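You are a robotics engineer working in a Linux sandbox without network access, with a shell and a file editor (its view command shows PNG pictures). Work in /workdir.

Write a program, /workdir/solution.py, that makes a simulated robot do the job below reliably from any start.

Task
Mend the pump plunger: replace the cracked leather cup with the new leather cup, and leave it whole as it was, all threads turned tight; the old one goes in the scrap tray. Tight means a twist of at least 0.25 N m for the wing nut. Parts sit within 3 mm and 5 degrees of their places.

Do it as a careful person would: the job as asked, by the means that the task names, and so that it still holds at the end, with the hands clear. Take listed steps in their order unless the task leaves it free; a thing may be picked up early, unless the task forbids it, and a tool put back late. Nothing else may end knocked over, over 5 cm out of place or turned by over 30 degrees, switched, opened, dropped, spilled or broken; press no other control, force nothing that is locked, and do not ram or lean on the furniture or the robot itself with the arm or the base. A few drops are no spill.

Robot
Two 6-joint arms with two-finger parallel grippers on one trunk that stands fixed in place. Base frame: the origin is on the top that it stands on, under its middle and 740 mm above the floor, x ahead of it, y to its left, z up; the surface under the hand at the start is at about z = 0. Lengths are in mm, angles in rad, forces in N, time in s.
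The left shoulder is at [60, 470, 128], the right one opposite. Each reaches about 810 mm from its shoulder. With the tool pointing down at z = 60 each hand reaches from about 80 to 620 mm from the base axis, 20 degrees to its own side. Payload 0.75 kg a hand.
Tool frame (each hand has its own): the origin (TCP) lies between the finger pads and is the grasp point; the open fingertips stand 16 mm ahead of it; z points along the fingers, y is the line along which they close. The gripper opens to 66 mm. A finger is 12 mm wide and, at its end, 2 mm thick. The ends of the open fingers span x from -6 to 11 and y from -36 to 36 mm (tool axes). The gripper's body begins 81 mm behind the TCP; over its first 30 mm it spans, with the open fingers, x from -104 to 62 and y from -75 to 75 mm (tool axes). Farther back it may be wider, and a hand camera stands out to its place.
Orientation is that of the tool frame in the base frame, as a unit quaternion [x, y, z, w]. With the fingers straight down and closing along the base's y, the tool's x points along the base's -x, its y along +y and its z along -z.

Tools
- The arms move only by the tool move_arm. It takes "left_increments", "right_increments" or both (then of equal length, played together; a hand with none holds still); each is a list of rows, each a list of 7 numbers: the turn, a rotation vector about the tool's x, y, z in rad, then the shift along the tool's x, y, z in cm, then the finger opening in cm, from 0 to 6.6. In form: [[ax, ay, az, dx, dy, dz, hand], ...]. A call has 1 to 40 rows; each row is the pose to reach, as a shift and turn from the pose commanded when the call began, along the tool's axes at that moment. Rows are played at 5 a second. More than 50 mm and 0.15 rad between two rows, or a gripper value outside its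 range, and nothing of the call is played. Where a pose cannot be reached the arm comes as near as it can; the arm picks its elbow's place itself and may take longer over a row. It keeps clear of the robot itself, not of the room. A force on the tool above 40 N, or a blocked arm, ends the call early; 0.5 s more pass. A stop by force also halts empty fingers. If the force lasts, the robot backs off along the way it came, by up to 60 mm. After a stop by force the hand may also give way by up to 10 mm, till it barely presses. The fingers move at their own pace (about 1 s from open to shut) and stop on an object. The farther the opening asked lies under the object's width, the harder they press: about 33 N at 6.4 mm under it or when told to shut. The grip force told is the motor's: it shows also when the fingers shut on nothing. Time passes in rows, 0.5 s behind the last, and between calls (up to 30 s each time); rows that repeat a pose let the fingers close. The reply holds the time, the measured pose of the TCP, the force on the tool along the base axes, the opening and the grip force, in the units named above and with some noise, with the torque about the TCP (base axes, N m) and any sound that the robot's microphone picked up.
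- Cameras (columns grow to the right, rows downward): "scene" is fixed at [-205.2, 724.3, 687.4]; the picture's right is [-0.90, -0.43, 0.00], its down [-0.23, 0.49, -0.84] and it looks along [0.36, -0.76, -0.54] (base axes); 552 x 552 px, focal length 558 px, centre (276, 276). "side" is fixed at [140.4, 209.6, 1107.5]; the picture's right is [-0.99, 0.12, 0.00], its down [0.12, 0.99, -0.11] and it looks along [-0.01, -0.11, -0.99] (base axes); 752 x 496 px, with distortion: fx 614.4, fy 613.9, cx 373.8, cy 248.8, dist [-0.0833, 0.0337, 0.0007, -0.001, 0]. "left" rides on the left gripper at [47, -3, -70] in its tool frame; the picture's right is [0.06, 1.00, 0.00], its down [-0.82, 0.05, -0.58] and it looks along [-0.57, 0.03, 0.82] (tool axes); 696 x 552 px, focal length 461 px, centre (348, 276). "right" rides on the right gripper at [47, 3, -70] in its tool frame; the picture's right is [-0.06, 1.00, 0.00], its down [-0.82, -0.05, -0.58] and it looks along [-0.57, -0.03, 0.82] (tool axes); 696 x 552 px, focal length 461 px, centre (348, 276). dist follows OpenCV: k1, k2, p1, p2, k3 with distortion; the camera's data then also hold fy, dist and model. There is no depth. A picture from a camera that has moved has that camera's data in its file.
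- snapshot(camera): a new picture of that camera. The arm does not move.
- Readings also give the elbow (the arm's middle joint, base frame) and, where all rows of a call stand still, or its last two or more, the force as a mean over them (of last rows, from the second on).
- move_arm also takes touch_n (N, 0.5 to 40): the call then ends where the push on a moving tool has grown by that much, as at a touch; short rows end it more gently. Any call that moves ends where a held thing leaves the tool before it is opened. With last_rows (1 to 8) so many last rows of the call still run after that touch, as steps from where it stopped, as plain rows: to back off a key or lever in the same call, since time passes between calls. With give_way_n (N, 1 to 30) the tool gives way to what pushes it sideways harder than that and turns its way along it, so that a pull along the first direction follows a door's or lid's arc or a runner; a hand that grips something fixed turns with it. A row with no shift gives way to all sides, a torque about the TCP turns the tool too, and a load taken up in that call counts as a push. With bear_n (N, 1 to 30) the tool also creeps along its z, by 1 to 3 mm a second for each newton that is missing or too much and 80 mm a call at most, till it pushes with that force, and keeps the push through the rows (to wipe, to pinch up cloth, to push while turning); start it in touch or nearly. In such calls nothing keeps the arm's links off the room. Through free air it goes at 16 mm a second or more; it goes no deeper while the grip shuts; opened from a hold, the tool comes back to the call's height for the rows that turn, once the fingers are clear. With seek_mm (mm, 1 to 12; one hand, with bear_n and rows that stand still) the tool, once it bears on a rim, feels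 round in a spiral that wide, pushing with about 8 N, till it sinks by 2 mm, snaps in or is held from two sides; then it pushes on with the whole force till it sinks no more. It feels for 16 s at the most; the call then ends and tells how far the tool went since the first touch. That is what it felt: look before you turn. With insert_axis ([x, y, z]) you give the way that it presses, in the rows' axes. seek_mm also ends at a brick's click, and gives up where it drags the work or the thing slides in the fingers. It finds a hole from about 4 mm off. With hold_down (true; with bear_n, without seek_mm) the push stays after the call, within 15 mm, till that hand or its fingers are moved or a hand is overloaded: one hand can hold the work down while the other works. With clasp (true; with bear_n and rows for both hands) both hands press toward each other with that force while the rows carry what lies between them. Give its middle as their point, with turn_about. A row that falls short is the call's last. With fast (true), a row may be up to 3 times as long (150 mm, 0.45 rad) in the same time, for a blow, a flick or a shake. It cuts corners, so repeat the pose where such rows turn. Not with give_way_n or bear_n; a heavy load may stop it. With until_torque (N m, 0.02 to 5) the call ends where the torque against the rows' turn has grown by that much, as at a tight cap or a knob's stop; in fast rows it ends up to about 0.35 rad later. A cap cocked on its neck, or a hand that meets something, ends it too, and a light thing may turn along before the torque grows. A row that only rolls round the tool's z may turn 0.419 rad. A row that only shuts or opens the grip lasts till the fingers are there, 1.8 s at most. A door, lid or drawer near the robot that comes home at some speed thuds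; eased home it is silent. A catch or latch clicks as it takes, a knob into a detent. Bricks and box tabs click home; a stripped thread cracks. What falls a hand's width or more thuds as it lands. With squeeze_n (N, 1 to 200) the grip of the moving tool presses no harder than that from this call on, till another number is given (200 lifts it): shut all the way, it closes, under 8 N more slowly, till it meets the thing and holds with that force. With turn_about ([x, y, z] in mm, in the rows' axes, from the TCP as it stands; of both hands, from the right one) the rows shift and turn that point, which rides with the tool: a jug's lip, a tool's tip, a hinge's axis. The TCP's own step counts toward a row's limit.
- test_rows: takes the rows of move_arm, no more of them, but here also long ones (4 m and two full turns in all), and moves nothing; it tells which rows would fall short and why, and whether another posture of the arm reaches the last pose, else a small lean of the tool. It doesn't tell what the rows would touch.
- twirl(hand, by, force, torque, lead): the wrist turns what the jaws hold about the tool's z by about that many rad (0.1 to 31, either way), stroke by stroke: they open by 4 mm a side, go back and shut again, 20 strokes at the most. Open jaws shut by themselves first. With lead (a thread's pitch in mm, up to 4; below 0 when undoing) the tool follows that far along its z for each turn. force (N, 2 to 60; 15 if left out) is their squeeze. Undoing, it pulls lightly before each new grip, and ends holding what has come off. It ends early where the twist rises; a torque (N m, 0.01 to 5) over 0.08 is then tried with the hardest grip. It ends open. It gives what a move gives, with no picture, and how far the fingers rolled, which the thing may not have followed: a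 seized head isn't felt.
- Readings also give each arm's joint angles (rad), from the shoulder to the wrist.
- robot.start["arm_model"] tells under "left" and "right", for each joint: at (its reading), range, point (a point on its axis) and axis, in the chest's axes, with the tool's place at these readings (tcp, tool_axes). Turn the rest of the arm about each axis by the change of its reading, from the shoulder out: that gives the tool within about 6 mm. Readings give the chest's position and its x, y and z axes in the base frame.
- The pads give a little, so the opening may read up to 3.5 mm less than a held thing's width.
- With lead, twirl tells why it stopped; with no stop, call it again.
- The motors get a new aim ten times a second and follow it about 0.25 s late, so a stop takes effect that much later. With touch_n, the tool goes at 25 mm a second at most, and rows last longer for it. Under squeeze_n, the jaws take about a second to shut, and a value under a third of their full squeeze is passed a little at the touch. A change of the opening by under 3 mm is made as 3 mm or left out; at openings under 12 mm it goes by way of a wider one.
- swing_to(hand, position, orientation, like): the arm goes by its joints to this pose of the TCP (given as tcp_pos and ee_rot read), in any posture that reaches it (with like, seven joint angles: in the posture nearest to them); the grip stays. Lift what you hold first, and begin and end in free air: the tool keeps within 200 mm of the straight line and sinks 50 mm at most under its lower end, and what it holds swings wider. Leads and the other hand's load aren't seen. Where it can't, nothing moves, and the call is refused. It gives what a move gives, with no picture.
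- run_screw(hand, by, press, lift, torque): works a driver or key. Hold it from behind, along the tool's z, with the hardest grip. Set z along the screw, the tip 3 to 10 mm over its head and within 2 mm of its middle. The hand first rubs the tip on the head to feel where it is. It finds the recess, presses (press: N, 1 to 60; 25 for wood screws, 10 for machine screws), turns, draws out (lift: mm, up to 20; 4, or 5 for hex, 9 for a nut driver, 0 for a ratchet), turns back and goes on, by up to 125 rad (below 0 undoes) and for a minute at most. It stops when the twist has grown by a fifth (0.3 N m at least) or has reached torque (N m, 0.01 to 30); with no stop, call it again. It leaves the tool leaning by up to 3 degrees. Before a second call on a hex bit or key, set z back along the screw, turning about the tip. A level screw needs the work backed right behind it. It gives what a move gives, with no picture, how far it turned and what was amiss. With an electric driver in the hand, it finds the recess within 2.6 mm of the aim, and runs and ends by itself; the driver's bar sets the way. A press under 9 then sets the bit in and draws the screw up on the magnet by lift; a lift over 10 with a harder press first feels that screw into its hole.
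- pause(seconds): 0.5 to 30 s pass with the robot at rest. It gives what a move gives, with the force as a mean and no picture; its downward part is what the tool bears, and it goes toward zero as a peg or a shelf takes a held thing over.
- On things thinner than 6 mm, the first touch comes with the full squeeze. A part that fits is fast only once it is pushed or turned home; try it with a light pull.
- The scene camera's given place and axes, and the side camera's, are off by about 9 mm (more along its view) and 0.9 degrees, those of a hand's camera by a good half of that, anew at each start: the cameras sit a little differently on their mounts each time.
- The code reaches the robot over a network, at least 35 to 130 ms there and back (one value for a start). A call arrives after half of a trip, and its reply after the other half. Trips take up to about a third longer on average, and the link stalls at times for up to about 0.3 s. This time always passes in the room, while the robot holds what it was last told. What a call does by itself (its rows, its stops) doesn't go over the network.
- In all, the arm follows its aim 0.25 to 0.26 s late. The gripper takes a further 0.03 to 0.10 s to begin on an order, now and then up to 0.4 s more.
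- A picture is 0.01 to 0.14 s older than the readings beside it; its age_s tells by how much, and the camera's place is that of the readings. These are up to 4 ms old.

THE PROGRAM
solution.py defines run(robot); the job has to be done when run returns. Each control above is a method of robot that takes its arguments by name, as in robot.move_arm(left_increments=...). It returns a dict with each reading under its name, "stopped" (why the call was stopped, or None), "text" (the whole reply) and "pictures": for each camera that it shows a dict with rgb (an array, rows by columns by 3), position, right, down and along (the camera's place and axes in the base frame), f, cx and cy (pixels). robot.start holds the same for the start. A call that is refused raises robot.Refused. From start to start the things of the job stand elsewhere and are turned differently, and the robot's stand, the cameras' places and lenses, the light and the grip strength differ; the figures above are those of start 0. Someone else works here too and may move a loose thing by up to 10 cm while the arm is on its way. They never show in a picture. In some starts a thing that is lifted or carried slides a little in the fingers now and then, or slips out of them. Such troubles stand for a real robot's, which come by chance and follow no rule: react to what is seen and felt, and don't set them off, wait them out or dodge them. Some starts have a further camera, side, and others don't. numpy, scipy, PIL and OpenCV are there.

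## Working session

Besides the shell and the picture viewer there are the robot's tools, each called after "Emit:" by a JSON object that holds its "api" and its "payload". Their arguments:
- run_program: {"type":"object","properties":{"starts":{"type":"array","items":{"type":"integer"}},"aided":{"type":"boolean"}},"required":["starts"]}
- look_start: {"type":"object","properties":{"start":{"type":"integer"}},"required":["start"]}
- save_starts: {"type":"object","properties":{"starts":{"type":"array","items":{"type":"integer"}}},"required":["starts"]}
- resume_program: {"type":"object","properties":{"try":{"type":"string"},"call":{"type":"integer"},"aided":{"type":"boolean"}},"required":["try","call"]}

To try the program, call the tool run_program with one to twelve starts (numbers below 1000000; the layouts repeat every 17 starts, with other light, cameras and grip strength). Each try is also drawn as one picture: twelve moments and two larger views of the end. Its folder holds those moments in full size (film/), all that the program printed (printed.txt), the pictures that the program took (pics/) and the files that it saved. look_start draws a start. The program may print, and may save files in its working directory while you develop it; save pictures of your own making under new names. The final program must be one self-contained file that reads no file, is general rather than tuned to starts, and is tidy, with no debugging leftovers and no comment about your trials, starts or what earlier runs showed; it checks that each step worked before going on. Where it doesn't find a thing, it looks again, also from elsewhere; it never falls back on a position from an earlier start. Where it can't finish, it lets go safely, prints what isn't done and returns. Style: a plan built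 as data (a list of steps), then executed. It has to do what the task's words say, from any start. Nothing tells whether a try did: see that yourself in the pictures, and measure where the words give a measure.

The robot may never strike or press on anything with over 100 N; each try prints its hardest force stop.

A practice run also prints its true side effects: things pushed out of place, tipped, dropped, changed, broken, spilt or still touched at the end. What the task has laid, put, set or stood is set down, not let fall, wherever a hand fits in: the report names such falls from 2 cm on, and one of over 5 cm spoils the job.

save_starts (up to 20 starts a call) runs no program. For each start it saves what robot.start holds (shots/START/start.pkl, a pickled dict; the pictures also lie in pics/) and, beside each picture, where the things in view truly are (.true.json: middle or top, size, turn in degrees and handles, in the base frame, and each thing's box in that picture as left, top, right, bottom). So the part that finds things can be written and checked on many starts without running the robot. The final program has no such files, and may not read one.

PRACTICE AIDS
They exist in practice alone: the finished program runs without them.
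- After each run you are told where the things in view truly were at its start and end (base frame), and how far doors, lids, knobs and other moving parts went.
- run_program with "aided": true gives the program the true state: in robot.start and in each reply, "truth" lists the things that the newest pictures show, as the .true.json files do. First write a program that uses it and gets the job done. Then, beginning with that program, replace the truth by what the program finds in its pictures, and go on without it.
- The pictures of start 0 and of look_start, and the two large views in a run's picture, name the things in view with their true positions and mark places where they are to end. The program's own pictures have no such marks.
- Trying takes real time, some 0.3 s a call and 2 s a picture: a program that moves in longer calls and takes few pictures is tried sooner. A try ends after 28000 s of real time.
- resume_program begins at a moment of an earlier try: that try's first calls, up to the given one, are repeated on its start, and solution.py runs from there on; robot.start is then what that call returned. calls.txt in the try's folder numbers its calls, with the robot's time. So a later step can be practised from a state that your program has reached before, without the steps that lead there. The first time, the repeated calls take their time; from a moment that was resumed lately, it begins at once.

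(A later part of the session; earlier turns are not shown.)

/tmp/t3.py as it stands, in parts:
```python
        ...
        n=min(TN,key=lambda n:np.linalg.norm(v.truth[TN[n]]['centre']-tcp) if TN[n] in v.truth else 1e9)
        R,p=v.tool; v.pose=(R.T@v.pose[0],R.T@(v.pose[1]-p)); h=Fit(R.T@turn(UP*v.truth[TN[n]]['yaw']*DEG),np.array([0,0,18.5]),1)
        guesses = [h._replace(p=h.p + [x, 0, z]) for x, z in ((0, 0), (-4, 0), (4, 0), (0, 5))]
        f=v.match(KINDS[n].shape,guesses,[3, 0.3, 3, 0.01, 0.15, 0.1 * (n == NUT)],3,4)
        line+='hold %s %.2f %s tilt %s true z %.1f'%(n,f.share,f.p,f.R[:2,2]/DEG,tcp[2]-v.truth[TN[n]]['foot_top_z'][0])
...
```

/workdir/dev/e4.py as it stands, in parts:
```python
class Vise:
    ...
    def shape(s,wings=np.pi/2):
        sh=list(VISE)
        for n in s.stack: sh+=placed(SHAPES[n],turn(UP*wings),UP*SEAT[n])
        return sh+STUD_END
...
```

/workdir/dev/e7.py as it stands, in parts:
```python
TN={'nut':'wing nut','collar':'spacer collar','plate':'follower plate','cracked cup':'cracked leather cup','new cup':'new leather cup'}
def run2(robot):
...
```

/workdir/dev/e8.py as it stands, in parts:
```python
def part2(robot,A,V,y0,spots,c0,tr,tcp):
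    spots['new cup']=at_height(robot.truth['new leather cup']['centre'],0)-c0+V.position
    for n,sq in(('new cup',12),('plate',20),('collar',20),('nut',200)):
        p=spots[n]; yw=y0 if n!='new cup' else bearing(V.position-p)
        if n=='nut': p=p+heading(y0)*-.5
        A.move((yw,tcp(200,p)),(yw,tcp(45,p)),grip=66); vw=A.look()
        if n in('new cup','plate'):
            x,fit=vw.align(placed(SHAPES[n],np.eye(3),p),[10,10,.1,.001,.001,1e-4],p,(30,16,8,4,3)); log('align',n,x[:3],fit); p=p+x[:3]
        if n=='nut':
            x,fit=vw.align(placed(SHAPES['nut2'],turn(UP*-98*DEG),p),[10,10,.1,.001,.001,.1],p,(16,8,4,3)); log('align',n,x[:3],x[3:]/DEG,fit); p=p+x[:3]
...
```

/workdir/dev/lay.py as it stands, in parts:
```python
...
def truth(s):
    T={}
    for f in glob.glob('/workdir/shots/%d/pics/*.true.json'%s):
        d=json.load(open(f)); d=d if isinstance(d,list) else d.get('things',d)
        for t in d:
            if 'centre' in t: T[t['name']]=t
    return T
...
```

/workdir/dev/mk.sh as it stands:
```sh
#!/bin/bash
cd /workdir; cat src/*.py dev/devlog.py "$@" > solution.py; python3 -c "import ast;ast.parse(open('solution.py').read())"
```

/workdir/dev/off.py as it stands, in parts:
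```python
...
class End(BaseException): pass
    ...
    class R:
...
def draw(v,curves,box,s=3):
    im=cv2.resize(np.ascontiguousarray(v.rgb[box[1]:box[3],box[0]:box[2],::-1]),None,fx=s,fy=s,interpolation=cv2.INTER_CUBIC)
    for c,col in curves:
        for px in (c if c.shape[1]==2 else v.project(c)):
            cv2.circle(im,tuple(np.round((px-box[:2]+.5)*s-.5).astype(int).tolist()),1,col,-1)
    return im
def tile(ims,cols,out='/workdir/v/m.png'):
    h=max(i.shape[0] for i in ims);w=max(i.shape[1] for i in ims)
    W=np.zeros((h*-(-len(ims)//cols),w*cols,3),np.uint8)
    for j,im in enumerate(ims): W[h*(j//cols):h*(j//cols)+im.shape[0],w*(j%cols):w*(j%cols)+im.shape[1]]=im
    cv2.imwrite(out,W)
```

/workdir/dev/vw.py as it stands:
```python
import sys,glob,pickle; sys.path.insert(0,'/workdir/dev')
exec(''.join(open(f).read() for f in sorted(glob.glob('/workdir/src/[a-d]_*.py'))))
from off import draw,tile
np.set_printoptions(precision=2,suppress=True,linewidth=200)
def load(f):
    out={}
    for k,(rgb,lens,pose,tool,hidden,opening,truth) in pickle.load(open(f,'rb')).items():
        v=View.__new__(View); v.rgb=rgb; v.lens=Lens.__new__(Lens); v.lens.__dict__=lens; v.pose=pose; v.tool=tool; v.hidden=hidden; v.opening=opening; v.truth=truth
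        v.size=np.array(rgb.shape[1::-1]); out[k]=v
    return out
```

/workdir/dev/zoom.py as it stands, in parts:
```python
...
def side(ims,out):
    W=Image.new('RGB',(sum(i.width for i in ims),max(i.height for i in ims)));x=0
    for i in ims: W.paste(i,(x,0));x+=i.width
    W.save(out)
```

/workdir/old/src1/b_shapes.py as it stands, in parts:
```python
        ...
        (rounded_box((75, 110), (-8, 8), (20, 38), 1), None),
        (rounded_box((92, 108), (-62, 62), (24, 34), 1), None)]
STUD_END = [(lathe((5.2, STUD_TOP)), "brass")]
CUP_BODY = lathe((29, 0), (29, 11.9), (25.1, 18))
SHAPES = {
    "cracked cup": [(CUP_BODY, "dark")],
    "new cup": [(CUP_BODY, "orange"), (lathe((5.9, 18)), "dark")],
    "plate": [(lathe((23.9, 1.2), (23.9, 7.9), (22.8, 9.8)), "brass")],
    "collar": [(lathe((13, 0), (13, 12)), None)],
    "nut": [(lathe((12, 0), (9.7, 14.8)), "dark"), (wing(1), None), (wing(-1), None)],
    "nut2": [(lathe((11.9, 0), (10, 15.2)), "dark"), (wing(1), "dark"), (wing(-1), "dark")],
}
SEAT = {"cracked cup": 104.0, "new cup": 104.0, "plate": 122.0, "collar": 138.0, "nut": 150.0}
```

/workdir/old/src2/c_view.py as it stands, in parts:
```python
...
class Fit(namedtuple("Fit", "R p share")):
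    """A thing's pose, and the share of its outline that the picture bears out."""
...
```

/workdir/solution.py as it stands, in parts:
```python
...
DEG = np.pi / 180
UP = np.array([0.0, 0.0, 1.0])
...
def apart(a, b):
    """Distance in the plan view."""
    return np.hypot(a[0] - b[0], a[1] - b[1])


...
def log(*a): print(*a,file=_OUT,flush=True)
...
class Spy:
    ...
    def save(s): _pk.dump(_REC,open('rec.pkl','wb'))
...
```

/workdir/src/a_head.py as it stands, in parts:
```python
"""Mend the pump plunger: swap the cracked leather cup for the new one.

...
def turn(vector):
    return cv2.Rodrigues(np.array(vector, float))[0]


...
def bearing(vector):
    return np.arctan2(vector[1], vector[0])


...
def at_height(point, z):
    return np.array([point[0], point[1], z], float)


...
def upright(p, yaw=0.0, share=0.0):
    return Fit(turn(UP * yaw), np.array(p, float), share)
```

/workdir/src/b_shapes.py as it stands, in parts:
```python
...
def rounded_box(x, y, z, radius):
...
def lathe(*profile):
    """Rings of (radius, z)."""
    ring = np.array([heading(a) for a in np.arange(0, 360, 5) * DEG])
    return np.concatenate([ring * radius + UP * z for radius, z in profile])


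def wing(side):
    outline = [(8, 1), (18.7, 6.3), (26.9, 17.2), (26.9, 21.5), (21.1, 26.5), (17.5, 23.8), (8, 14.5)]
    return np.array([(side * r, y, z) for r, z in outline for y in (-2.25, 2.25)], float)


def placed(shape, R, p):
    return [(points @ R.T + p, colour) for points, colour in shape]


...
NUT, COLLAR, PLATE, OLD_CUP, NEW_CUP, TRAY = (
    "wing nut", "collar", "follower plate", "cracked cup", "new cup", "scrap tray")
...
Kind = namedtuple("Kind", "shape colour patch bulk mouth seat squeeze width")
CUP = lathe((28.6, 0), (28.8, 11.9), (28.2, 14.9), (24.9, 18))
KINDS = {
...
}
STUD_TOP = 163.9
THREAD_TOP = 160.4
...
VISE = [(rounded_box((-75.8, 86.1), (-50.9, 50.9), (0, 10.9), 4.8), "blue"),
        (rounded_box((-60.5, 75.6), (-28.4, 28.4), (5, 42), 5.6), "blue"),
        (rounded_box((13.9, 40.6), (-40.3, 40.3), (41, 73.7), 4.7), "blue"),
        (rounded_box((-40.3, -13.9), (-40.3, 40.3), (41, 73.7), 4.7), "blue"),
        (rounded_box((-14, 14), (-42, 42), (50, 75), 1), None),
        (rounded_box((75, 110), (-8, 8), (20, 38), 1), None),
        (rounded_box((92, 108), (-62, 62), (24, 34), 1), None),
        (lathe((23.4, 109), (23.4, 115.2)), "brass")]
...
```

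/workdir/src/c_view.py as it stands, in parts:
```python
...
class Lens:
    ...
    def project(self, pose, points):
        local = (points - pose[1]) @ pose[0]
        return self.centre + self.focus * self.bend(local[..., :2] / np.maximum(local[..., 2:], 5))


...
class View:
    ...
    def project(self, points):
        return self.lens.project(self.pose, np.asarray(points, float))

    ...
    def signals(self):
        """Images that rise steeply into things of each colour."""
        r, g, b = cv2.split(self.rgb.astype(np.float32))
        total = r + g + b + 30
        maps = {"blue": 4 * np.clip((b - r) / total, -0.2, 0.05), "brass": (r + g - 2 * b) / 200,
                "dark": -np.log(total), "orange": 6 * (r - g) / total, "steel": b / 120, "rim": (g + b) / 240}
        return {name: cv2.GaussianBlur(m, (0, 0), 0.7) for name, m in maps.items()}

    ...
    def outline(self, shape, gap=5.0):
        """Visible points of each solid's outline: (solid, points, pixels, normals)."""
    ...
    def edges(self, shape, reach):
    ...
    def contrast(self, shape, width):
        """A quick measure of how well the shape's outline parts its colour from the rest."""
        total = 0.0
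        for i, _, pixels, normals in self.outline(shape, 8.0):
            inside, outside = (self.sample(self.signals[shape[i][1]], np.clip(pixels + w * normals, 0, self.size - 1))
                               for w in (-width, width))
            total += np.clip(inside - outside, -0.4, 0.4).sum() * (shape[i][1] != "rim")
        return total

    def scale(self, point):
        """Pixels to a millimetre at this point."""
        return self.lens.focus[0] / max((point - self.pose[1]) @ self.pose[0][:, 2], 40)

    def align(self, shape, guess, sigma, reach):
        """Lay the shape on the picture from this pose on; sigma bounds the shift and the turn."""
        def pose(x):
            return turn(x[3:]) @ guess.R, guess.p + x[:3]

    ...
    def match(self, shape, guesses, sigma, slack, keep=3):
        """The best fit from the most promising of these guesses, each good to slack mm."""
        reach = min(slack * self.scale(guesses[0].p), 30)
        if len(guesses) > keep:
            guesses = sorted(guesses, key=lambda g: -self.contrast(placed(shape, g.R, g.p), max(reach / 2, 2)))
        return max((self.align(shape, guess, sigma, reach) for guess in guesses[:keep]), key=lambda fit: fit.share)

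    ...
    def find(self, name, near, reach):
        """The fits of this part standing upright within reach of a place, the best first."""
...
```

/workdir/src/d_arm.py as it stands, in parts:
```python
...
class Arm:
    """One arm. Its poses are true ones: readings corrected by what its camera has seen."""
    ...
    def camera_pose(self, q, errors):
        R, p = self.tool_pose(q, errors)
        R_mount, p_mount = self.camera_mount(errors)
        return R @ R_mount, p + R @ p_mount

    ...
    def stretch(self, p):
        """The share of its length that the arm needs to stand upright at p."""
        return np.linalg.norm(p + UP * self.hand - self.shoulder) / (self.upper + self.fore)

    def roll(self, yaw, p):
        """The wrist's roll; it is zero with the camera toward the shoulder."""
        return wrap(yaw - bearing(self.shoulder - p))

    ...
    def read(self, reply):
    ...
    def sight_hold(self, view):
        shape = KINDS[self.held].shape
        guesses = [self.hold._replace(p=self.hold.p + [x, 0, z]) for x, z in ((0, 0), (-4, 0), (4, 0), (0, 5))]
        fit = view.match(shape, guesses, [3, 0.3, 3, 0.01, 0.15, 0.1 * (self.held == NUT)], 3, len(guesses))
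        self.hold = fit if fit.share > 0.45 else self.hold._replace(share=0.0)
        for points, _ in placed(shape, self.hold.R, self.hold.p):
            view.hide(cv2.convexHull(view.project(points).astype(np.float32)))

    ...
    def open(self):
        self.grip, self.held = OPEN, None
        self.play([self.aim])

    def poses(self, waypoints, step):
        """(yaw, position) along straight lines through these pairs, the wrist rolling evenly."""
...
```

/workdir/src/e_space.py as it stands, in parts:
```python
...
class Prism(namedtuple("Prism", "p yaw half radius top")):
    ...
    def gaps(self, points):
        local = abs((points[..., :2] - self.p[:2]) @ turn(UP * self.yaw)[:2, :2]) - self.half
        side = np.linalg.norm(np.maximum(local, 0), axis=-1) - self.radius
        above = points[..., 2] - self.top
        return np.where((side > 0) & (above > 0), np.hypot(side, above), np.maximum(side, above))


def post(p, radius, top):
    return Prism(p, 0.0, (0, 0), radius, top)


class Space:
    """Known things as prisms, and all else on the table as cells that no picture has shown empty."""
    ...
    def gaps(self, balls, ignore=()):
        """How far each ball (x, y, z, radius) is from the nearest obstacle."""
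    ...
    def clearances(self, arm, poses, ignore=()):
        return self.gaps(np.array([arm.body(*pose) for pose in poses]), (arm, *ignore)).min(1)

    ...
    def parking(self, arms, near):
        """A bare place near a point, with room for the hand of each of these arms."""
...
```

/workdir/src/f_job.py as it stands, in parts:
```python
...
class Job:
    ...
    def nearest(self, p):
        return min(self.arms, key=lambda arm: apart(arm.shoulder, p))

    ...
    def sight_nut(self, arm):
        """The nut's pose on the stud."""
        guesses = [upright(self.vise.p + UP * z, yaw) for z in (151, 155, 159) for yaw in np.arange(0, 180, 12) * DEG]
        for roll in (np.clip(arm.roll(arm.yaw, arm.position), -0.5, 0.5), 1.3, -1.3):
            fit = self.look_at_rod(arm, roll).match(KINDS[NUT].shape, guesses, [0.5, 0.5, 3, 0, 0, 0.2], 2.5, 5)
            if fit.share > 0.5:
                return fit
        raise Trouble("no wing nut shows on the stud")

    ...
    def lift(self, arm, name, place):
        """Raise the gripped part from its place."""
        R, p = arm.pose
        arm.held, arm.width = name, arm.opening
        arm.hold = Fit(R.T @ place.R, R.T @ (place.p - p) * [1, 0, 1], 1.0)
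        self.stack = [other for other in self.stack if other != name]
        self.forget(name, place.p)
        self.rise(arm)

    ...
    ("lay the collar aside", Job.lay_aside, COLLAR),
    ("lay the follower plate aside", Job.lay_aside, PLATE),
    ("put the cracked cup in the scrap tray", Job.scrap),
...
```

View /workdir/v/m.png

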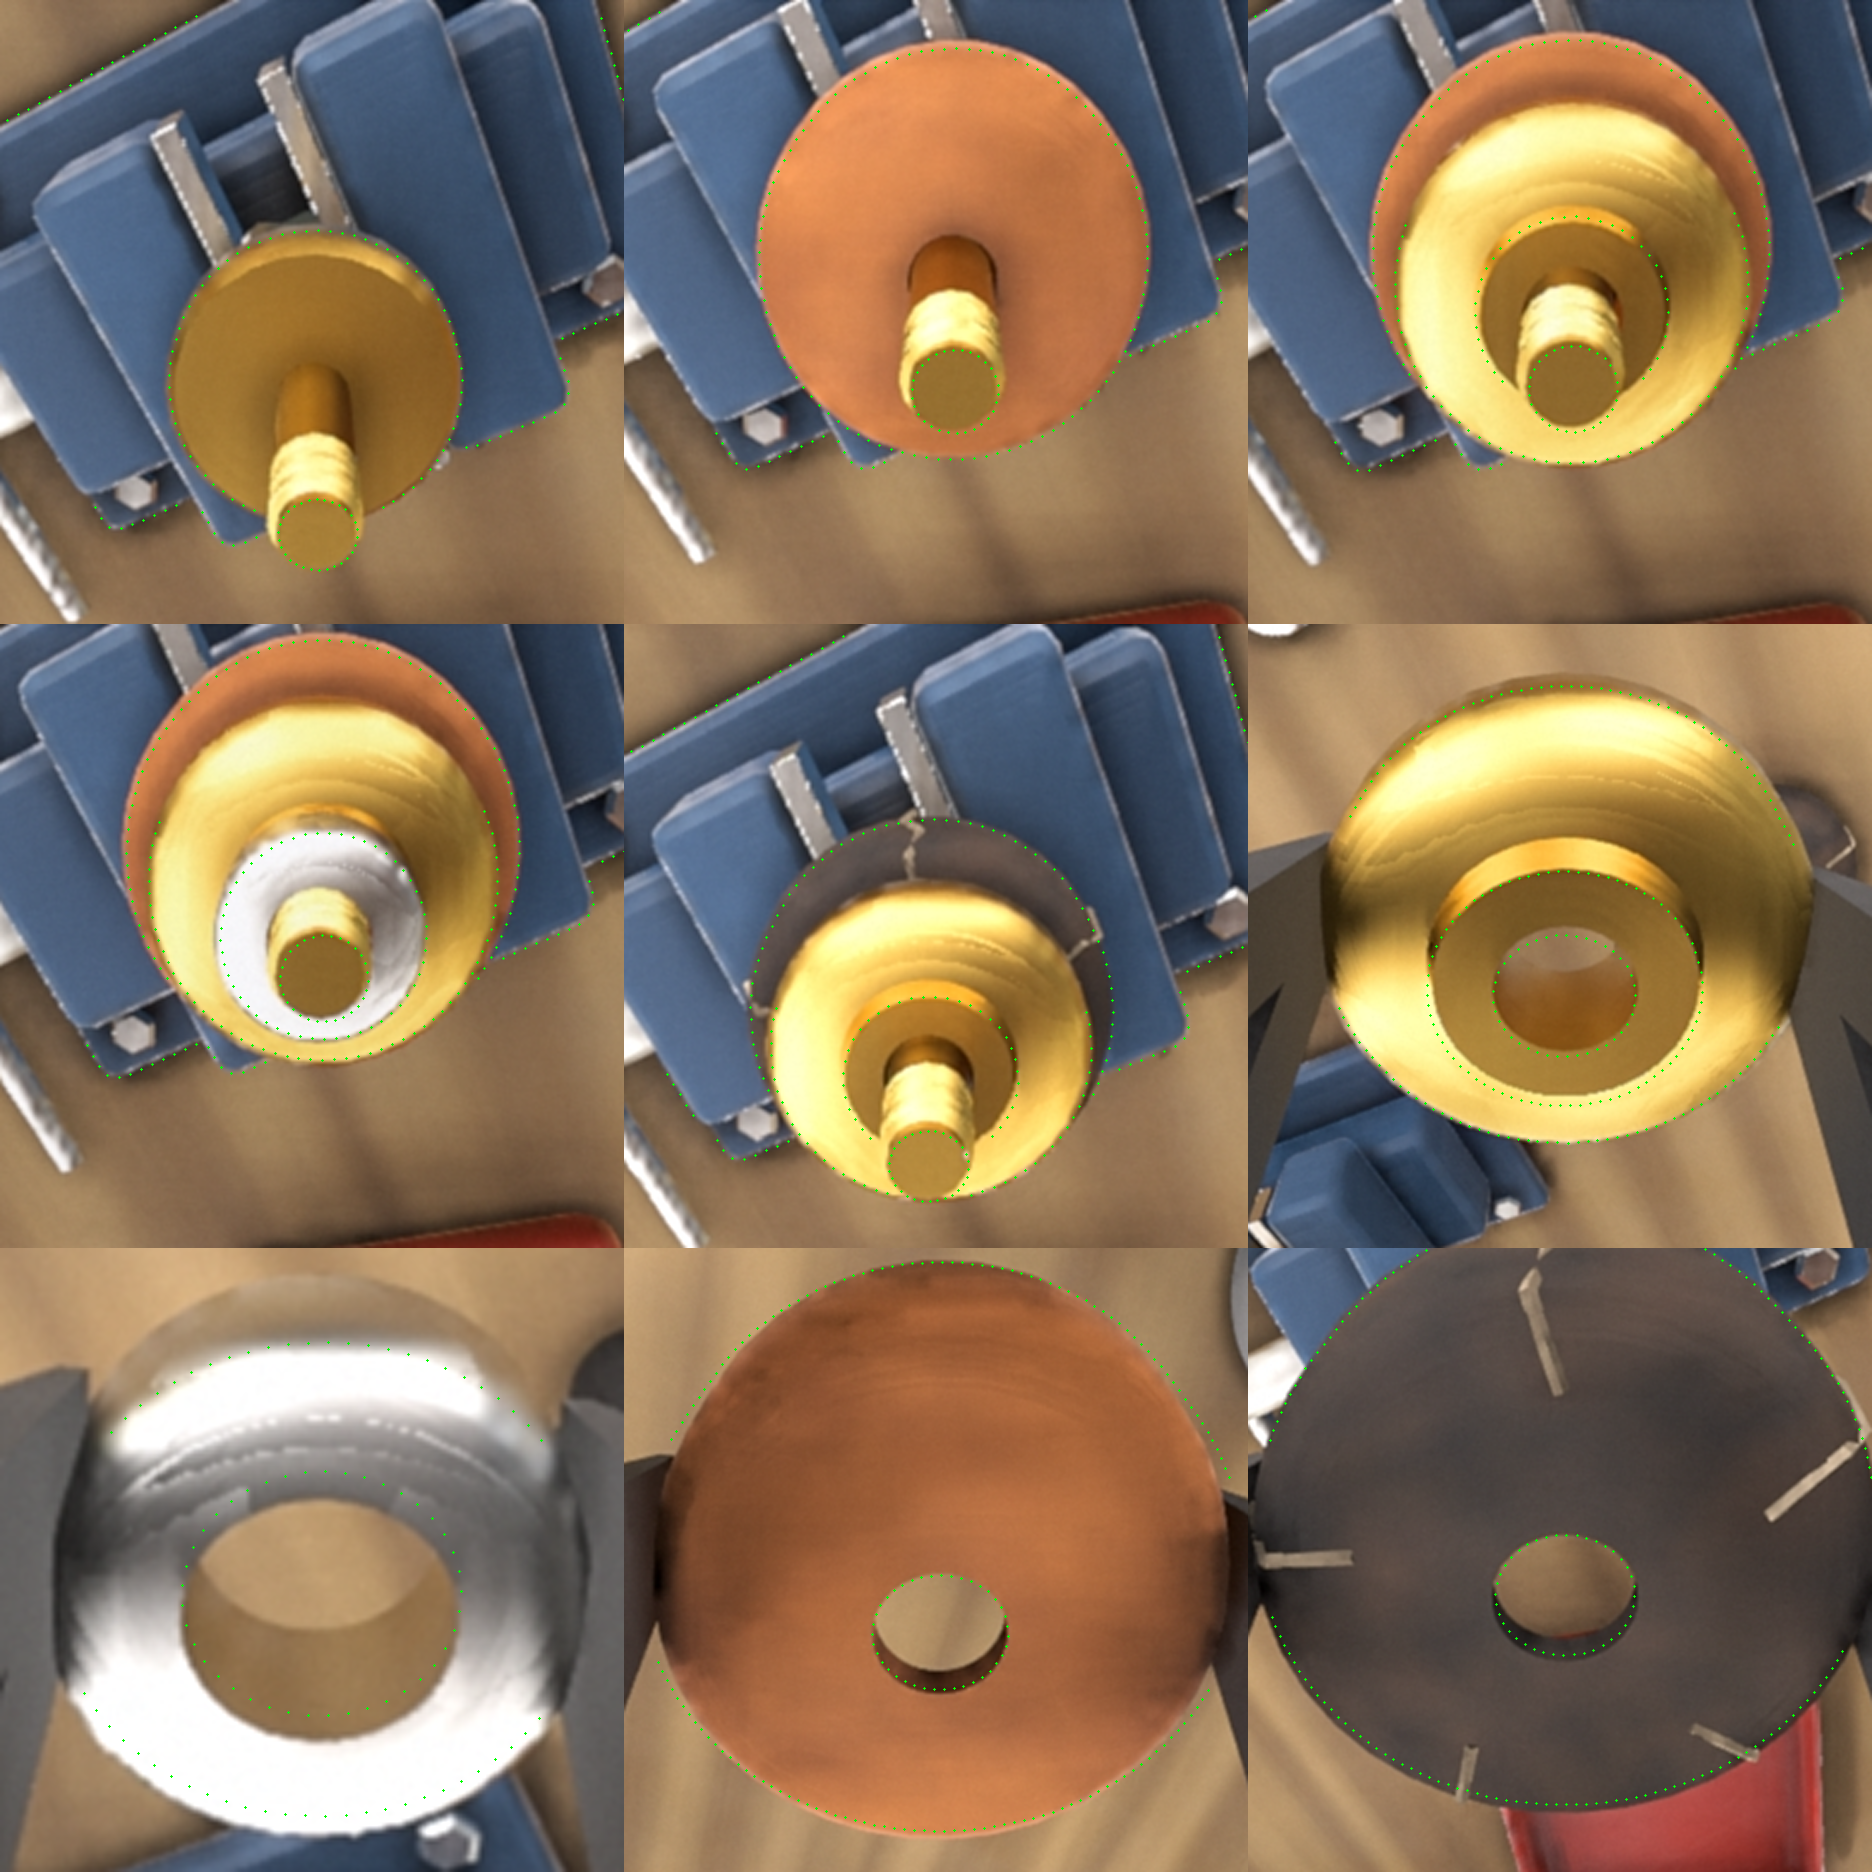

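```bash
cd /workdir && cat > /tmp/t5.py <<'E'
exec(open('/workdir/dev/vw.py').read())
V=load('/tmp/views12.pkl'); vise=upright([177.87,36.86,0],3.921); ims=[]
for v in V.values(): v.hidden=v.hidden.astype(np.uint8)
TN={NUT:'wing nut',COLLAR:'spacer collar',PLATE:'follower plate',OLD_CUP:'cracked leather cup',NEW_CUP:'new leather cup'}
def ring(v,prof,col,p):
    best=None
    for dr in np.arange(-.8,.81,.1):
        sh=[(lathe(*[(r+dr,z) for r,z in prof]),col)]
        f=v.align(sh,upright(p),[2,2,0,0,0,0],4); e=v.edges(placed(sh,f.R,f.p),3)
        if len(e.points)<10: continue
        c=np.minimum(abs(e.gaps(v.lens,v.pose)),1.5).sum()+1.5*(e.sought-len(e.points)); c/=e.sought
        if best is None or c<best[0]: best=(c,prof[0][0]+dr,f.p[:2]-p[:2])
    return '%s r=%.1f c=%.2f %s'%(col,best[1],best[0],best[2])
for n,ks,rings in((COLLAR,(124,254,126),[([(13,0),(13,12)],'rim'),([(13,0),(13,12)],'steel'),([(6.6,12)],'rim')]),
    (PLATE,(146,226,148),[([(24,0),(24,8),(22.5,10)],'brass'),([(24,0),(24,8),(22.5,10)],'rim'),([(12,16)],'rim'),([(6.6,16)],'rim')]),
    (NEW_CUP,(192,),[([(29,0),(29,12),(28.2,15),(25,18)],'orange'),([(6.5,18)],'rim')]),
    (OLD_CUP,(178,226,180),[([(29,0),(29,12),(28.2,15),(25,18)],'dark'),([(6.5,18)],'rim')])):
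    for k in ks:
        v=V[k]; fs=v.find(n,at_height(v.tool[1],0),150)
        if not fs: continue
        p=at_height(fs[0].p,0)
        print(n,k,' | '.join(ring(v,*r,p) for r in rings))
        if k==ks[0]:
            px=v.project(p+UP*8); r=int(1.3*KINDS[n].bulk[0]*v.scale(p)); box=np.clip(np.r_[px-r,px+r].astype(int),0,900)
            sh=placed([(lathe(*pr),c) for pr,c in rings[-3:] ],np.eye(3),p)
            ims.append(draw(v,[(np.concatenate([q for _,q,_,_ in v.outline(sh,3)]),(0,255,0))],box,300/r))
tile(ims,4)
E
python3 /tmp/t5.py
```

```text
collar 124 rim r=12.6 c=0.43 [ 0.2  -0.35] | steel r=12.6 c=0.46 [ 0.19 -0.38] | rim r=6.5 c=0.25 [ 0.33 -0.72]
collar 254 rim r=12.6 c=0.37 [ 0.16 -0.29] | steel r=12.6 c=0.41 [ 0.15 -0.3 ] | rim r=6.5 c=0.17 [ 0.28 -0.64]
collar 126 rim r=12.6 c=0.37 [ 0.14 -0.31] | steel r=12.6 c=0.37 [ 0.14 -0.31] | rim r=6.4 c=0.17 [ 0.12 -0.56]
follower plate 146 brass r=24.1 c=0.47 [ 0.12 -0.28] | rim r=23.4 c=0.66 [ 0.28 -0.91] | rim r=12.1 c=0.35 [ 0.   -0.11] | rim r=6.5 c=0.47 [-0.09 -0.19]
follower plate 226 brass r=24.0 c=0.50 [ 0.04 -0.12] | rim r=23.4 c=0.67 [ 0.19 -0.69] | rim r=12.0 c=0.27 [-0.08  0.12] | rim r=6.5 c=0.41 [-0.18  0.02]
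follower plate 148 brass r=23.9 c=0.35 [ 0.15 -0.43] | rim r=23.2 c=0.65 [ 0.35 -1.29] | rim r=12.0 c=0.30 [-0.06  0.04] | rim r=6.5 c=0.17 [-0.07 -0.05]
new cup 192 orange r=29.1 c=0.59 [-0.48  0.35] | rim r=6.4 c=0.13 [-0.09 -0.01]
cracked cup 178 dark r=29.4 c=0.41 [ 0.37 -0.9 ] | rim r=6.5 c=0.17 [ 0.25 -0.7 ]
cracked cup 226 dark r=28.9 c=0.46 [ 0.56 -0.75] | rim r=6.4 c=0.13 [ 0.64 -0.39]
cracked cup 180 dark r=29.2 c=0.82 [ 0.53 -1.02] | rim r=6.4 c=0.30 [ 0.25 -0.84]
```

View /workdir/v/m.png

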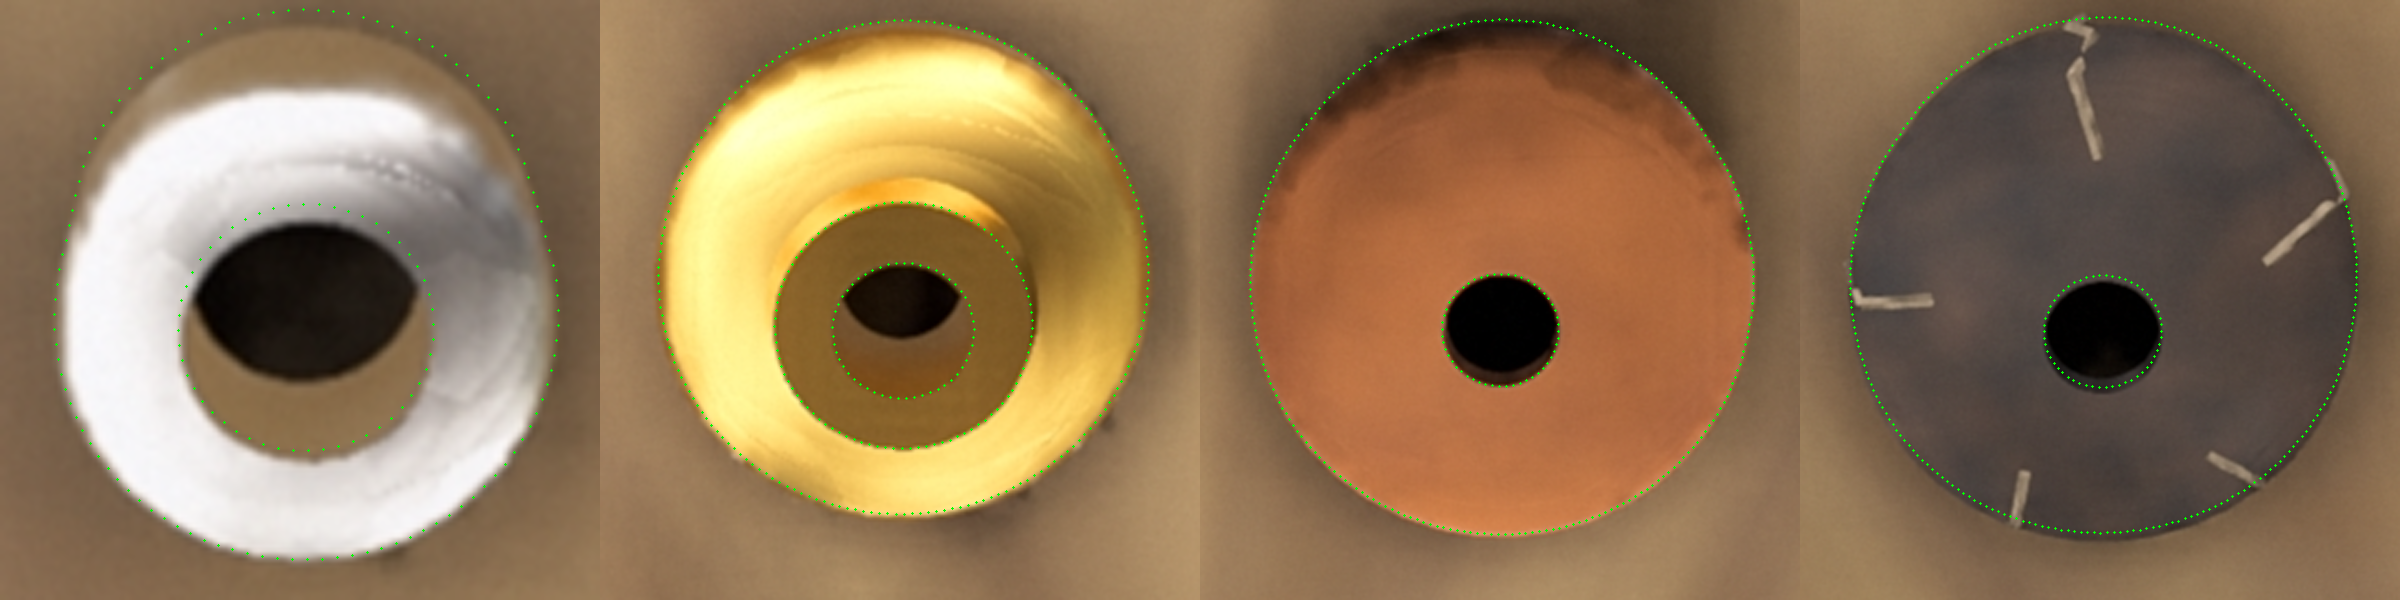

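```bash
cd /workdir && python3 - <<'E'
s=open('/workdir/src/b_shapes.py').read()
a=s.index('CUP = lathe');b=s.index('STUD_TOP =')
s=s[:a]+'''CUP = lathe((29.1, 0), (29.1, 12), (28.3, 15), (25, 18))
KINDS = {
    NUT: Kind([(lathe((11.9, 0), (10, 15.2)), "dark"), (wing(1), "dark"), (wing(-1), "dark")],
              "dark", (11, 10), (27, 27), 0, 150.0, 200, (18.5, 24.5)),
    COLLAR: Kind([(lathe((12.65, 0.5), (12.65, 11)), "rim"), (lathe((6.5, 12)), "rim")],
                 "steel", (13, 11), (13, 12), 0, 138.0, 25, (21, 27)),
    PLATE: Kind([(lathe((24, 0.5), (24, 8), (22.7, 10)), "brass"), (lathe((12, 16)), "rim"), (lathe((6.5, 16)), "rim")],
                "brass", (24, 9), (24, 16), 0, 122.0, 25, (41, 49)),
    OLD_CUP: Kind([(CUP, "dark"), (lathe((6.4, 18)), "rim")], "worn", (29, 13), (29, 18), 15, 104.0, 12, (48, 60)),
    NEW_CUP: Kind([(CUP, "orange"), (lathe((6.4, 18)), "rim")], "orange", (29, 13), (29, 18), 15, 104.0, 12, (48, 60)),
}
'''+s[b:]
a=s.index('        (rounded_box((92, 108)')
s=s[:a]+'''        (rounded_box((92, 108), (-62, 62), (24, 34), 1), None)]


def vise_shape(stack):
    """The vise with these parts on the rod. Loose ones have play, so then the stud counts instead."""
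    parts = [solid for name in stack if name != NUT
             for solid in placed(KINDS[name].shape[:1], np.eye(3), UP * KINDS[name].seat)]
    if NUT in stack:
        return VISE + parts + [(lathe((13, 138), (13, 176)), None)]
    below = [(points, None) for points, _ in parts] or [(lathe((23.4, 109), (23.4, 115.2)), "brass")]
    return VISE + below + [(lathe((6.5, 120), (6.5, THREAD_TOP)), None), (lathe((5.0, STUD_TOP)), "rim")]


def squeezed(name, opening):
    """A part's shape between the fingers, where leather gives way."""
    (body, colour), *rest = KINDS[name].shape
    return [(body * [1, min((opening + 1) / 58, 1) if body is CUP else 1, 1], colour), *rest]

'''
open('/workdir/src/b_shapes.py','w').write(s)
s=open('/workdir/src/c_view.py').read()
s=s.replace(''', "steel": b / 120, "rim"''',''', "rim"''')
open('/workdir/src/c_view.py','w').write(s)
s=open('/workdir/src/d_arm.py').read()
s=s.replace("shape = KINDS[self.held].shape","shape = squeezed(self.held, self.opening)")
open('/workdir/src/d_arm.py','w').write(s)
s=open('/workdir/src/f_job.py').read()
s=s.replace('''        arm.hold = Fit(R.T @ place.R, R.T''','''        arm.hold = Fit(R.T @ turn(UP * (place.yaw if name == NUT else arm.yaw)), R.T''')
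open('/workdir/src/f_job.py','w').write(s)
s=open('/tmp/t3.py').read()
s=s.replace("v.truth[TN[n]]['yaw']*DEG)","(v.truth[TN[n]]['yaw']*DEG if n==NUT else bearing(R[:,0])))").replace("f=v.match(KINDS[n].shape,guesses","f=v.match(squeezed(n,v.opening),guesses")
open('/tmp/t3.py','w').write(s)
E
python3 /tmp/t3.py | sed 's/| win.*nut/ nut/'
```

```text
9 [ -8.  29. 206.] rod ['cra', 'fol', 'col', 'win'] share 0.79 top [  0.37  -0.9  163.32]  nut 0.84 z 149.0 yaw 135
90 [  1.   0. 211.] hold wing nut 0.99 [-2.22 -0.21 20.78] tilt [0.3  0.64] true z 20.9
92 [ 15. 161.  55.] hold wing nut 0.94 [-2.15 -0.11 20.61] tilt [0.72 0.31] true z 21.2
98 [ 15. 161.  57.]  win 0.92 [2.29 0.65 0.01]
100 [  4. 200. 115.]  win 0.80 [ 2.41  0.17 -0.57]
104 [ -4.  20. 215.] rod ['cra', 'fol', 'col'] share 0.93 top [ -0.46   0.65 163.2 ]  nut 0.19 z 152.5 yaw 156
113 [  0.  -1. 157.] hold collar 0.61 [ 5.15 -0.19 14.8 ] tilt [-9.48  0.11] true z 19.2
116 [ -0.   1. 217.] hold collar 0.81 [ 1.11 -0.17 18.03] tilt [1.07 0.12] true z 18.9
118 [-61. 210.  55.] hold collar 0.74 [ 0.88 -0.13 17.94] tilt [ 5.83 -0.33] true z 19.3
124 [-61. 210.  58.]  win 0.93 [ 3.26  0.9  -0.67] col 0.94 [3.35 2.26 1.23]
126 [-71. 248. 117.]  col 0.96 [3.31 1.68 0.59]
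130 [ -5.  20. 216.] rod ['cra', 'fol'] share 0.92 top [ -0.46   0.25 163.5 ]  nut 0.15 z 151.0 yaw 91
135 [  0.   0. 139.] hold follower plate 0.75 [-0.75  0.28 18.16] tilt [ 2.32 -0.03] true z 17.4
138 [ -0.  -1. 216.] hold follower plate 0.85 [-1.    0.26 18.58] tilt [2.29 0.02] true z 17.8
140 [ 15. 235.  55.] hold follower plate 0.90 [-0.78  0.26 18.31] tilt [ 2.15 -0.01] true z 18.1
146 [ 16. 232.  58.]  win 0.92 [ 2.88  0.04 -0.2 ] col 0.95 [4.06 1.62 1.55] fol 0.91 [3.46 0.25 0.18]
148 [  3. 271. 118.]  win 0.89 [ 3.21 -0.47 -0.35] fol 0.95 [ 3.94 -0.71 -0.5 ]
152 [ -6.  19. 214.] rod ['cra'] share 0.88 top [ -0.25   0.66 163.53]  nut 0.15 z 160.3 yaw 73
167 [  1.  -1. 124.] hold cracked cup 0.55 [ 1.3  -0.03 20.01] tilt [1.59 0.04] true z 20.0
170 [ -1.  -0. 216.] hold cracked cup 0.84 [ 1.36 -0.05 20.01] tilt [1.19 0.11] true z 20.2
172 [104. 176.  56.] hold cracked cup 0.96 [ 1.38 -0.01 19.99] tilt [ 1.1  -0.11] true z 21.4
178 [104. 175.  56.]  win 0.95 [2.69 0.04 0.51] cra 0.92 [ 3.13 -0.13  0.92]
180 [ 93. 216. 116.]  win 0.83 [ 3.06 -0.53  0.28] cra 0.63 [ 3.55 -0.59  0.36]
184 [ -7.  19. 217.] rod [] share 0.90 top [ -0.22  -0.28 163.61]  nut 0.12 z 167.3 yaw 109
192 [-100.   69.   62.]  new 0.90 [ 1.21  2.53 -0.89]
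211 [-101.   70.  219.] hold new cup 0.74 [-1.85  0.1  19.36] tilt [0.6  0.02] true z 19.6
213 [  6. -19. 222.] hold new cup 0.80 [-1.52 -0.12 19.21] tilt [-0.28  0.45] true z 20.5
217 [ -1.   3. 173.] hold new cup 0.69 [-0.96 -0.17 18.6 ] tilt [-0.6   0.44] true z 20.3
219 [ -1.   2. 158.] hold new cup 0.75 [-0.74 -0.04 17.35] tilt [-6.46  0.48] true z 20.0
221 [ -1.   3. 123.] hold new cup 0.65 [-1.18  0.02 18.3 ] tilt [ 0.12 -0.01] true z 19.1
224 [ -1.   1. 215.] rod ['new'] share 0.95 top [ -0.4    0.35 163.77]  nut 0.09 z 163.7 yaw 25
226 [ 16. 234.  61.]  win 0.88 [ 3.2   0.15 -0.32] col 0.94 [4.37 1.7  1.6 ] fol 0.90 [3.7  0.25 0.05] cra 0.93 [ 4.35 -0.24 -0.35]
240 [ 14. 232. 215.] hold follower plate 0.85 [-0.69  0.12 18.68] tilt [1.69 0.13] true z 17.9
242 [  5. -20. 219.] hold follower plate 0.83 [-0.73  0.18 18.81] tilt [1.57 0.03] true z 18.4
245 [ -0.  -0. 187.] hold follower plate 0.90 [-0.98  0.22 19.09] tilt [ 1.93 -0.02] true z 17.9
247 [ -0.   1. 173.] hold follower plate 0.90 [-1.01  0.21 19.04] tilt [ 2.04 -0.01] true z 17.6
249 [  1.  -1. 139.] hold follower plate 0.73 [ 0.34  0.05 16.99] tilt [0.39 0.  ] true z 17.0
252 [ -0.  -0. 212.] rod ['new', 'fol'] share 0.98 top [ -0.43   0.39 163.56]  nut 0.12 z 161.4 yaw 122
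254 [-61. 211.  63.]  win 0.91 [ 2.86  0.57 -1.  ] col 0.96 [2.86 1.91 1.14]
265 [-64. 213. 217.] hold collar 0.67 [-4.43  0.21 22.4 ] tilt [ 9.9  -0.02] true z 18.1
267 [  7. -22. 221.] hold collar 0.63 [-3.45  0.16 22.46] tilt [-11.47   0.21] true z 18.4
270 [  0.  -2. 186.] hold collar 0.86 [ 1.05 -0.06 16.48] tilt [0.18 0.14] true z 18.1
272 [  0.  -0. 170.] hold collar 0.86 [ 1.13 -0.12 16.5 ] tilt [-0.63  0.07] true z 17.8
274 [  0.  -1. 156.] hold collar 0.60 [ 4.18 -0.14 13.07] tilt [-5.45 -0.12] true z 17.7
277 [  1.  -2. 216.] rod ['new', 'fol', 'col'] share 0.96 top [ -0.59   0.26 163.85]  nut 0.17 z 156.8 yaw 25
279 [ 15. 163.  60.]  win 0.89 [2.17 0.64 0.01]
291 [ 15. 160. 216.] hold wing nut 0.79 [-3.23 -0.15 17.05] tilt [ 0.69 -0.07] true z 17.7
293 [ 20.   6. 219.] hold wing nut 0.98 [-3.47 -0.27 17.29] tilt [1.05 0.44] true z 17.4
303 [ -0.  -1. 187.] hold wing nut 0.99 [-3.53 -0.21 17.31] tilt [1.25 0.24] true z 17.0
305 [ -0.  -1. 181.] hold wing nut 0.98 [-3.46 -0.1  17.23] tilt [ 0.81 -0.18] true z 16.7
```

```bash
cd /workdir && python3 - <<'E'
s=open('/workdir/src/c_view.py').read()
s=s.replace('''            total += np.clip(inside - outside, -0.4, 0.4).sum() * (shape[i][1] != "rim")
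''','''            total += np.clip(abs(inside - outside) if shape[i][1] == "rim" else inside - outside, -0.4, 0.4).sum()
''')
s=s.replace('''"orange": 6 * (r - g) / total, "rim"''','''"orange": 6 * (r - g) / total, "steel": b / 120, "rim"''')
open('/workdir/src/c_view.py','w').write(s)
E
cat > /tmp/t6.py <<'E'
exec(open('/workdir/dev/vw.py').read())
import time
V=load('/tmp/views12.pkl')
for v in V.values():
    v.hidden=v.hidden.astype(np.uint8); R,p=v.tool; v.pose=(R.T@v.pose[0],R.T@(v.pose[1]-p))
F=np.diag([1,-1,-1.])
def hold(v,n,shape,x0):
    g=[Fit(F,np.array([x0+x,0,18.5+z]),1) for x in np.arange(-6,6.1,1) for z in(-2,1,4,7)]
    return v.match(shape,g,[2,.3,2,.01,.1,0],1.2,6)
for col in('steel','rim'):
  for r,zt in((12.8,11),(12.7,11.6)):
    print(col,r,zt)
    sh=[(lathe((r,.5),(r,zt)),col),(lathe((6.5,12)),'rim')]
    for k in(113,116,118,265,267,270,272,274):
        t=time.time(); f=hold(V[k],COLLAR,sh,.3); print('  ',k,'%.2f'%f.share,f.p,f.R[0,2]/DEG//.1/10,'true z %.1f'%(V[k].tool[1][2]-V[k].truth['spacer collar']['foot_top_z'][0]),'%.2fs'%(time.time()-t))
for n,ks in((PLATE,(138,140,240,242,245)),(NEW_CUP,(211,213,217,219)),(OLD_CUP,(170,172))):
    for k in ks:
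        f=hold(V[k],n,squeezed(n,V[k].opening),.3); print(n,k,'%.2f'%f.share,f.p,f.R[0,2]/DEG//.1/10)
E
python3 /tmp/t6.py
```

```text
steel 12.8 11
   113 0.64 [ 1.9  -0.07 18.41] -3.6 true z 19.2 0.08s
   116 0.76 [ 0.82 -0.12 18.7 ] 0.1 true z 18.9 0.06s
   118 0.65 [-0.6  -0.02 20.47] 2.0 true z 19.3 0.06s
   265 0.73 [ 0.59 -0.05 17.28] 0.2 true z 18.1 0.06s
   267 0.75 [ 0.64 -0.11 17.25] -0.1 true z 18.4 0.05s
   270 0.82 [ 0.91 -0.05 16.84] -0.1 true z 18.1 0.05s
   272 0.91 [ 0.75 -0.07 17.15] -0.5 true z 17.8 0.06s
   274 0.64 [ 0.92  0.   16.87] -0.2 true z 17.7 0.05s
steel 12.7 11.6
   113 0.64 [ 2.   -0.08 18.79] -4.7 true z 19.2 0.04s
   116 0.76 [ 0.97 -0.12 18.96] -1.3 true z 18.9 0.04s
   118 0.63 [ 1.04 -0.08 18.97] -1.6 true z 19.3 0.04s
   265 0.74 [ 0.6  -0.04 17.71] -0.8 true z 18.1 0.04s
   267 0.75 [ 0.81 -0.07 17.51] -1.8 true z 18.4 0.04s
   270 0.82 [ 1.05 -0.   17.17] -1.9 true z 18.1 0.04s
   272 0.92 [ 0.87 -0.04 17.45] -1.8 true z 17.8 0.04s
   274 0.66 [ 0.99 -0.02 17.23] -1.2 true z 17.7 0.04s
rim 12.8 11
   113 0.63 [ 1.59 -0.09 18.8 ] -3.2 true z 19.2 0.04s
   116 0.82 [ 0.83 -0.12 18.67] 0.2 true z 18.9 0.04s
   118 0.83 [ 0.78 -0.06 18.84] -0.2 true z 19.3 0.04s
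   265 0.86 [ 0.57 -0.05 17.31] 0.2 true z 18.1 0.04s
   267 0.78 [ 0.58 -0.08 17.32] 0.0 true z 18.4 0.04s
   270 0.89 [ 0.68 -0.05 17.12] 0.2 true z 18.1 0.04s
   272 0.88 [ 0.73 -0.06 17.18] -0.5 true z 17.8 0.04s
   274 0.64 [ 3.78 -0.07 13.8 ] -5.3 true z 17.7 0.04s
rim 12.7 11.6
   113 0.60 [ 1.6  -0.09 19.25] -4.1 true z 19.2 0.04s
   116 0.85 [ 0.96 -0.12 18.97] -1.3 true z 18.9 0.04s
   118 0.84 [ 0.91 -0.05 19.13] -1.4 true z 19.3 0.04s
   265 0.85 [ 0.65 -0.05 17.66] -1.0 true z 18.1 0.04s
   267 0.81 [ 0.74 -0.06 17.59] -1.7 true z 18.4 0.04s
   270 0.89 [ 0.83 -0.02 17.45] -1.8 true z 18.1 0.04s
   272 0.90 [ 0.83 -0.04 17.49] -1.8 true z 17.8 0.04s
   274 0.66 [ 3.95 -0.11 14.16] -6.6 true z 17.7 0.04s
follower plate 138 0.88 [ 0.11  0.2  17.35] 1.0
follower plate 140 0.91 [-0.76  0.25 18.29] 2.1
follower plate 240 0.85 [-0.71  0.12 18.71] 1.7
follower plate 242 0.82 [ 0.03  0.13 17.98] 0.6
follower plate 245 0.90 [-0.84  0.23 18.91] 1.7
new cup 211 0.76 [-1.72  0.07 19.22] 0.4
new cup 213 0.83 [-1.5  -0.12 19.17] -0.3
new cup 217 0.69 [-0.94 -0.18 18.58] -0.7
new cup 219 0.79 [-1.14 -0.07 18.16] -3.7
cracked cup 170 0.85 [ 1.35 -0.05 20.03] 1.2
cracked cup 172 0.96 [ 1.38 -0.02 19.99] 1.0
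```

```bash
cd /workdir && python3 - <<'E'
s=open('/workdir/src/c_view.py').read()
s=s.replace(''', "steel": b / 120, "rim"''',''', "rim"''')
open('/workdir/src/c_view.py','w').write(s)
s=open('/workdir/src/b_shapes.py').read()
s=s.replace("lathe((12.65, 0.5), (12.65, 11))","lathe((12.8, 0.5), (12.8, 11))").replace("lathe((24, 0.5), (24, 8), (22.7, 10))","lathe((23.9, 1.5), (23.9, 8), (22.7, 10))")
open('/workdir/src/b_shapes.py','w').write(s)
s=open('/workdir/src/d_arm.py').read()
s=s.replace('''[x, 0, z]) for x, z in ((0, 0), (-4, 0), (4, 0), (0, 5))]
        fit = view.match(shape, guesses, [3, 0.3, 3, 0.01, 0.15, 0.1 * (self.held == NUT)], 3, len(guesses))
        self.hold = fit if fit.share > 0.45''','''[x, 0, z]) for x in range(-6, 7) for z in (-3, 0, 3, 6)]
        fit = view.match(shape, guesses, [2, 0.3, 2, 0.01, 0.1, 0.1 * (self.held == NUT)], 1.2, 6)
        self.hold = fit if fit.share > 0.55''')
open('/workdir/src/d_arm.py','w').write(s)
E
cat > dev/trace.py <<'E'
_TN={NUT:'wing nut',COLLAR:'spacer collar',PLATE:'follower plate',OLD_CUP:'cracked leather cup',NEW_CUP:'new leather cup',TRAY:'scrap tray'}
_J=[None]; _VIEWS={}
def _f(x):
    if isinstance(x,Fit): return 'Fit(%s yaw %.0f tilt %.1f sh %.2f)'%(x.p,x.yaw/DEG,x.tilt/DEG,x.share)
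    if isinstance(x,Arm): return x.side[0].upper()
    if isinstance(x,View): return 'view'
    if isinstance(x,(list,tuple)): return '['+', '.join(map(_f,x[:4]))+']'
    if isinstance(x,float): return '%.2f'%x
    return str(x)
def _st(a):
    j=_J[0]; p=a.position
    near=j.vise is not None and apart(p,j.vise.p)<40
    return '%s%s roll %.2f F%s Mz %.2f op %.1f'%('rod+' if near else '',(p-j.vise.p if near else p).round(1),a.roll(a.yaw,p),a.force.round(),a.moment[2],a.opening)
def _truth(name):
    t=_J[0].robot.truth.get(_TN.get(name))
    return '' if not t else ' TRUE %s z%s yaw %s tilt %s'%(t['centre'][:2],t['foot_top_z'][0],t['yaw'],t['tilt'])
def _wrap(cls,name,after=None):
    f=getattr(cls,name)
    def g(self,*a,**k):
        n0=self.robot.n if hasattr(self,'robot') else _J[0].robot.n
        try: r=f(self,*a,**k)
        except Trouble as e:
            log('#%d-%d'%(n0,_J[0].robot.n),name,_f(a)[:80],'TROUBLE',e); raise
        arm=self if isinstance(self,Arm) else next((x for x in a if isinstance(x,Arm)),None)
        log('#%d-%d'%(n0,_J[0].robot.n),name,_f(a)[:80],'->',_f(r),_st(arm) if arm and cls is not Space else '',after(self,a,r) if after else '')
        return r
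    setattr(cls,name,g)
for _n in 'face reach_down grip thread_holds regrip put_on_stud shows_on_rod reach_for_hub recover park'.split(): _wrap(Job,_n)
_wrap(Job,'spot',lambda s,a,r:_truth(a[0]))
_wrap(Job,'sight_nut',lambda s,a,r:_truth(NUT))
_wrap(Job,'lift',lambda s,a,r:_f(a[0].hold))
_wrap(Job,'set_down')
_wrap(Arm,'spin')
_wrap(Arm,'sight_hold',lambda s,a,r:_f(s.hold)+_truth(s.held))
_wrap(Space,'parking')
_cal=Arm.calibrate
def _cal2(self,vise,settled):
    before=self.position; r=_cal(self,vise,settled)
    lens,q,e=self.sightings[-1]; g=e.gaps(lens,self.camera_pose(q,self.errors),e.points@r.R.T+r.p)
    log('#%d'%self.robot.n,'  cal',self.side,'n',len(self.sightings),'pts %d/%d med %.2f'%(len(g),e.sought,np.median(abs(g))),'moved',self.position-before,'' if settled else _f(r),self.errors[:6]/DEG)
    return r
Arm.calibrate=_cal2
_route=Space.route
def _route2(self,arm,yaw,goal):
    w=_route(self,arm,yaw,goal); g=self.clearances(arm,arm.poses(w,25))
    log('#%d'%arm.robot.n,'  route',arm.side,'via',w[1][1].round(),'to',goal.round(),'roll %.2f'%arm.roll(yaw,goal),'gaps %.0f..%.0f..%.0f'%(g[0],g.min(),g[-1]),'stretch %.2f'%arm.stretch(goal))
    return w
Space.route=_route2
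_perform=perform
def perform(job,step,attempts):
    _J[0]=job; log('=== #%d'%job.robot.n,step[0],'t=%s'%max(a.reply['clock'] for a in job.arms)); return _perform(job,step,attempts)
_print=print
def print(*a,**k):
    _print(*a,**k)
    if 'file' not in k: _print('PRINT',*a,file=_OUT,flush=True)
_run=run
def run(robot):
    robot=Spy(robot)
    try: _run(robot)
    except Exception:
        import traceback; log(traceback.format_exc()); raise
    finally: robot.save()
E
cat > dev/only_survey.py <<'E'
PLAN=PLAN[:3]+[("parking",lambda j:[j.space.put(n,post(j.space.parking([j.nearest(j.vise.p)],j.vise.p),*KINDS[n].bulk)) for n in (NUT,COLLAR,PLATE)])]
E
dev/mk.sh dev/trace.py dev/only_survey.py && wc -l src/*.py && python3 -m pyflakes solution.py 2>&1 | head
```

```text
   88 src/a_head.py
   83 src/b_shapes.py
  258 src/c_view.py
  334 src/d_arm.py
  124 src/e_space.py
  557 src/f_job.py
 1444 total
python3.13: No module named pyflakes
```

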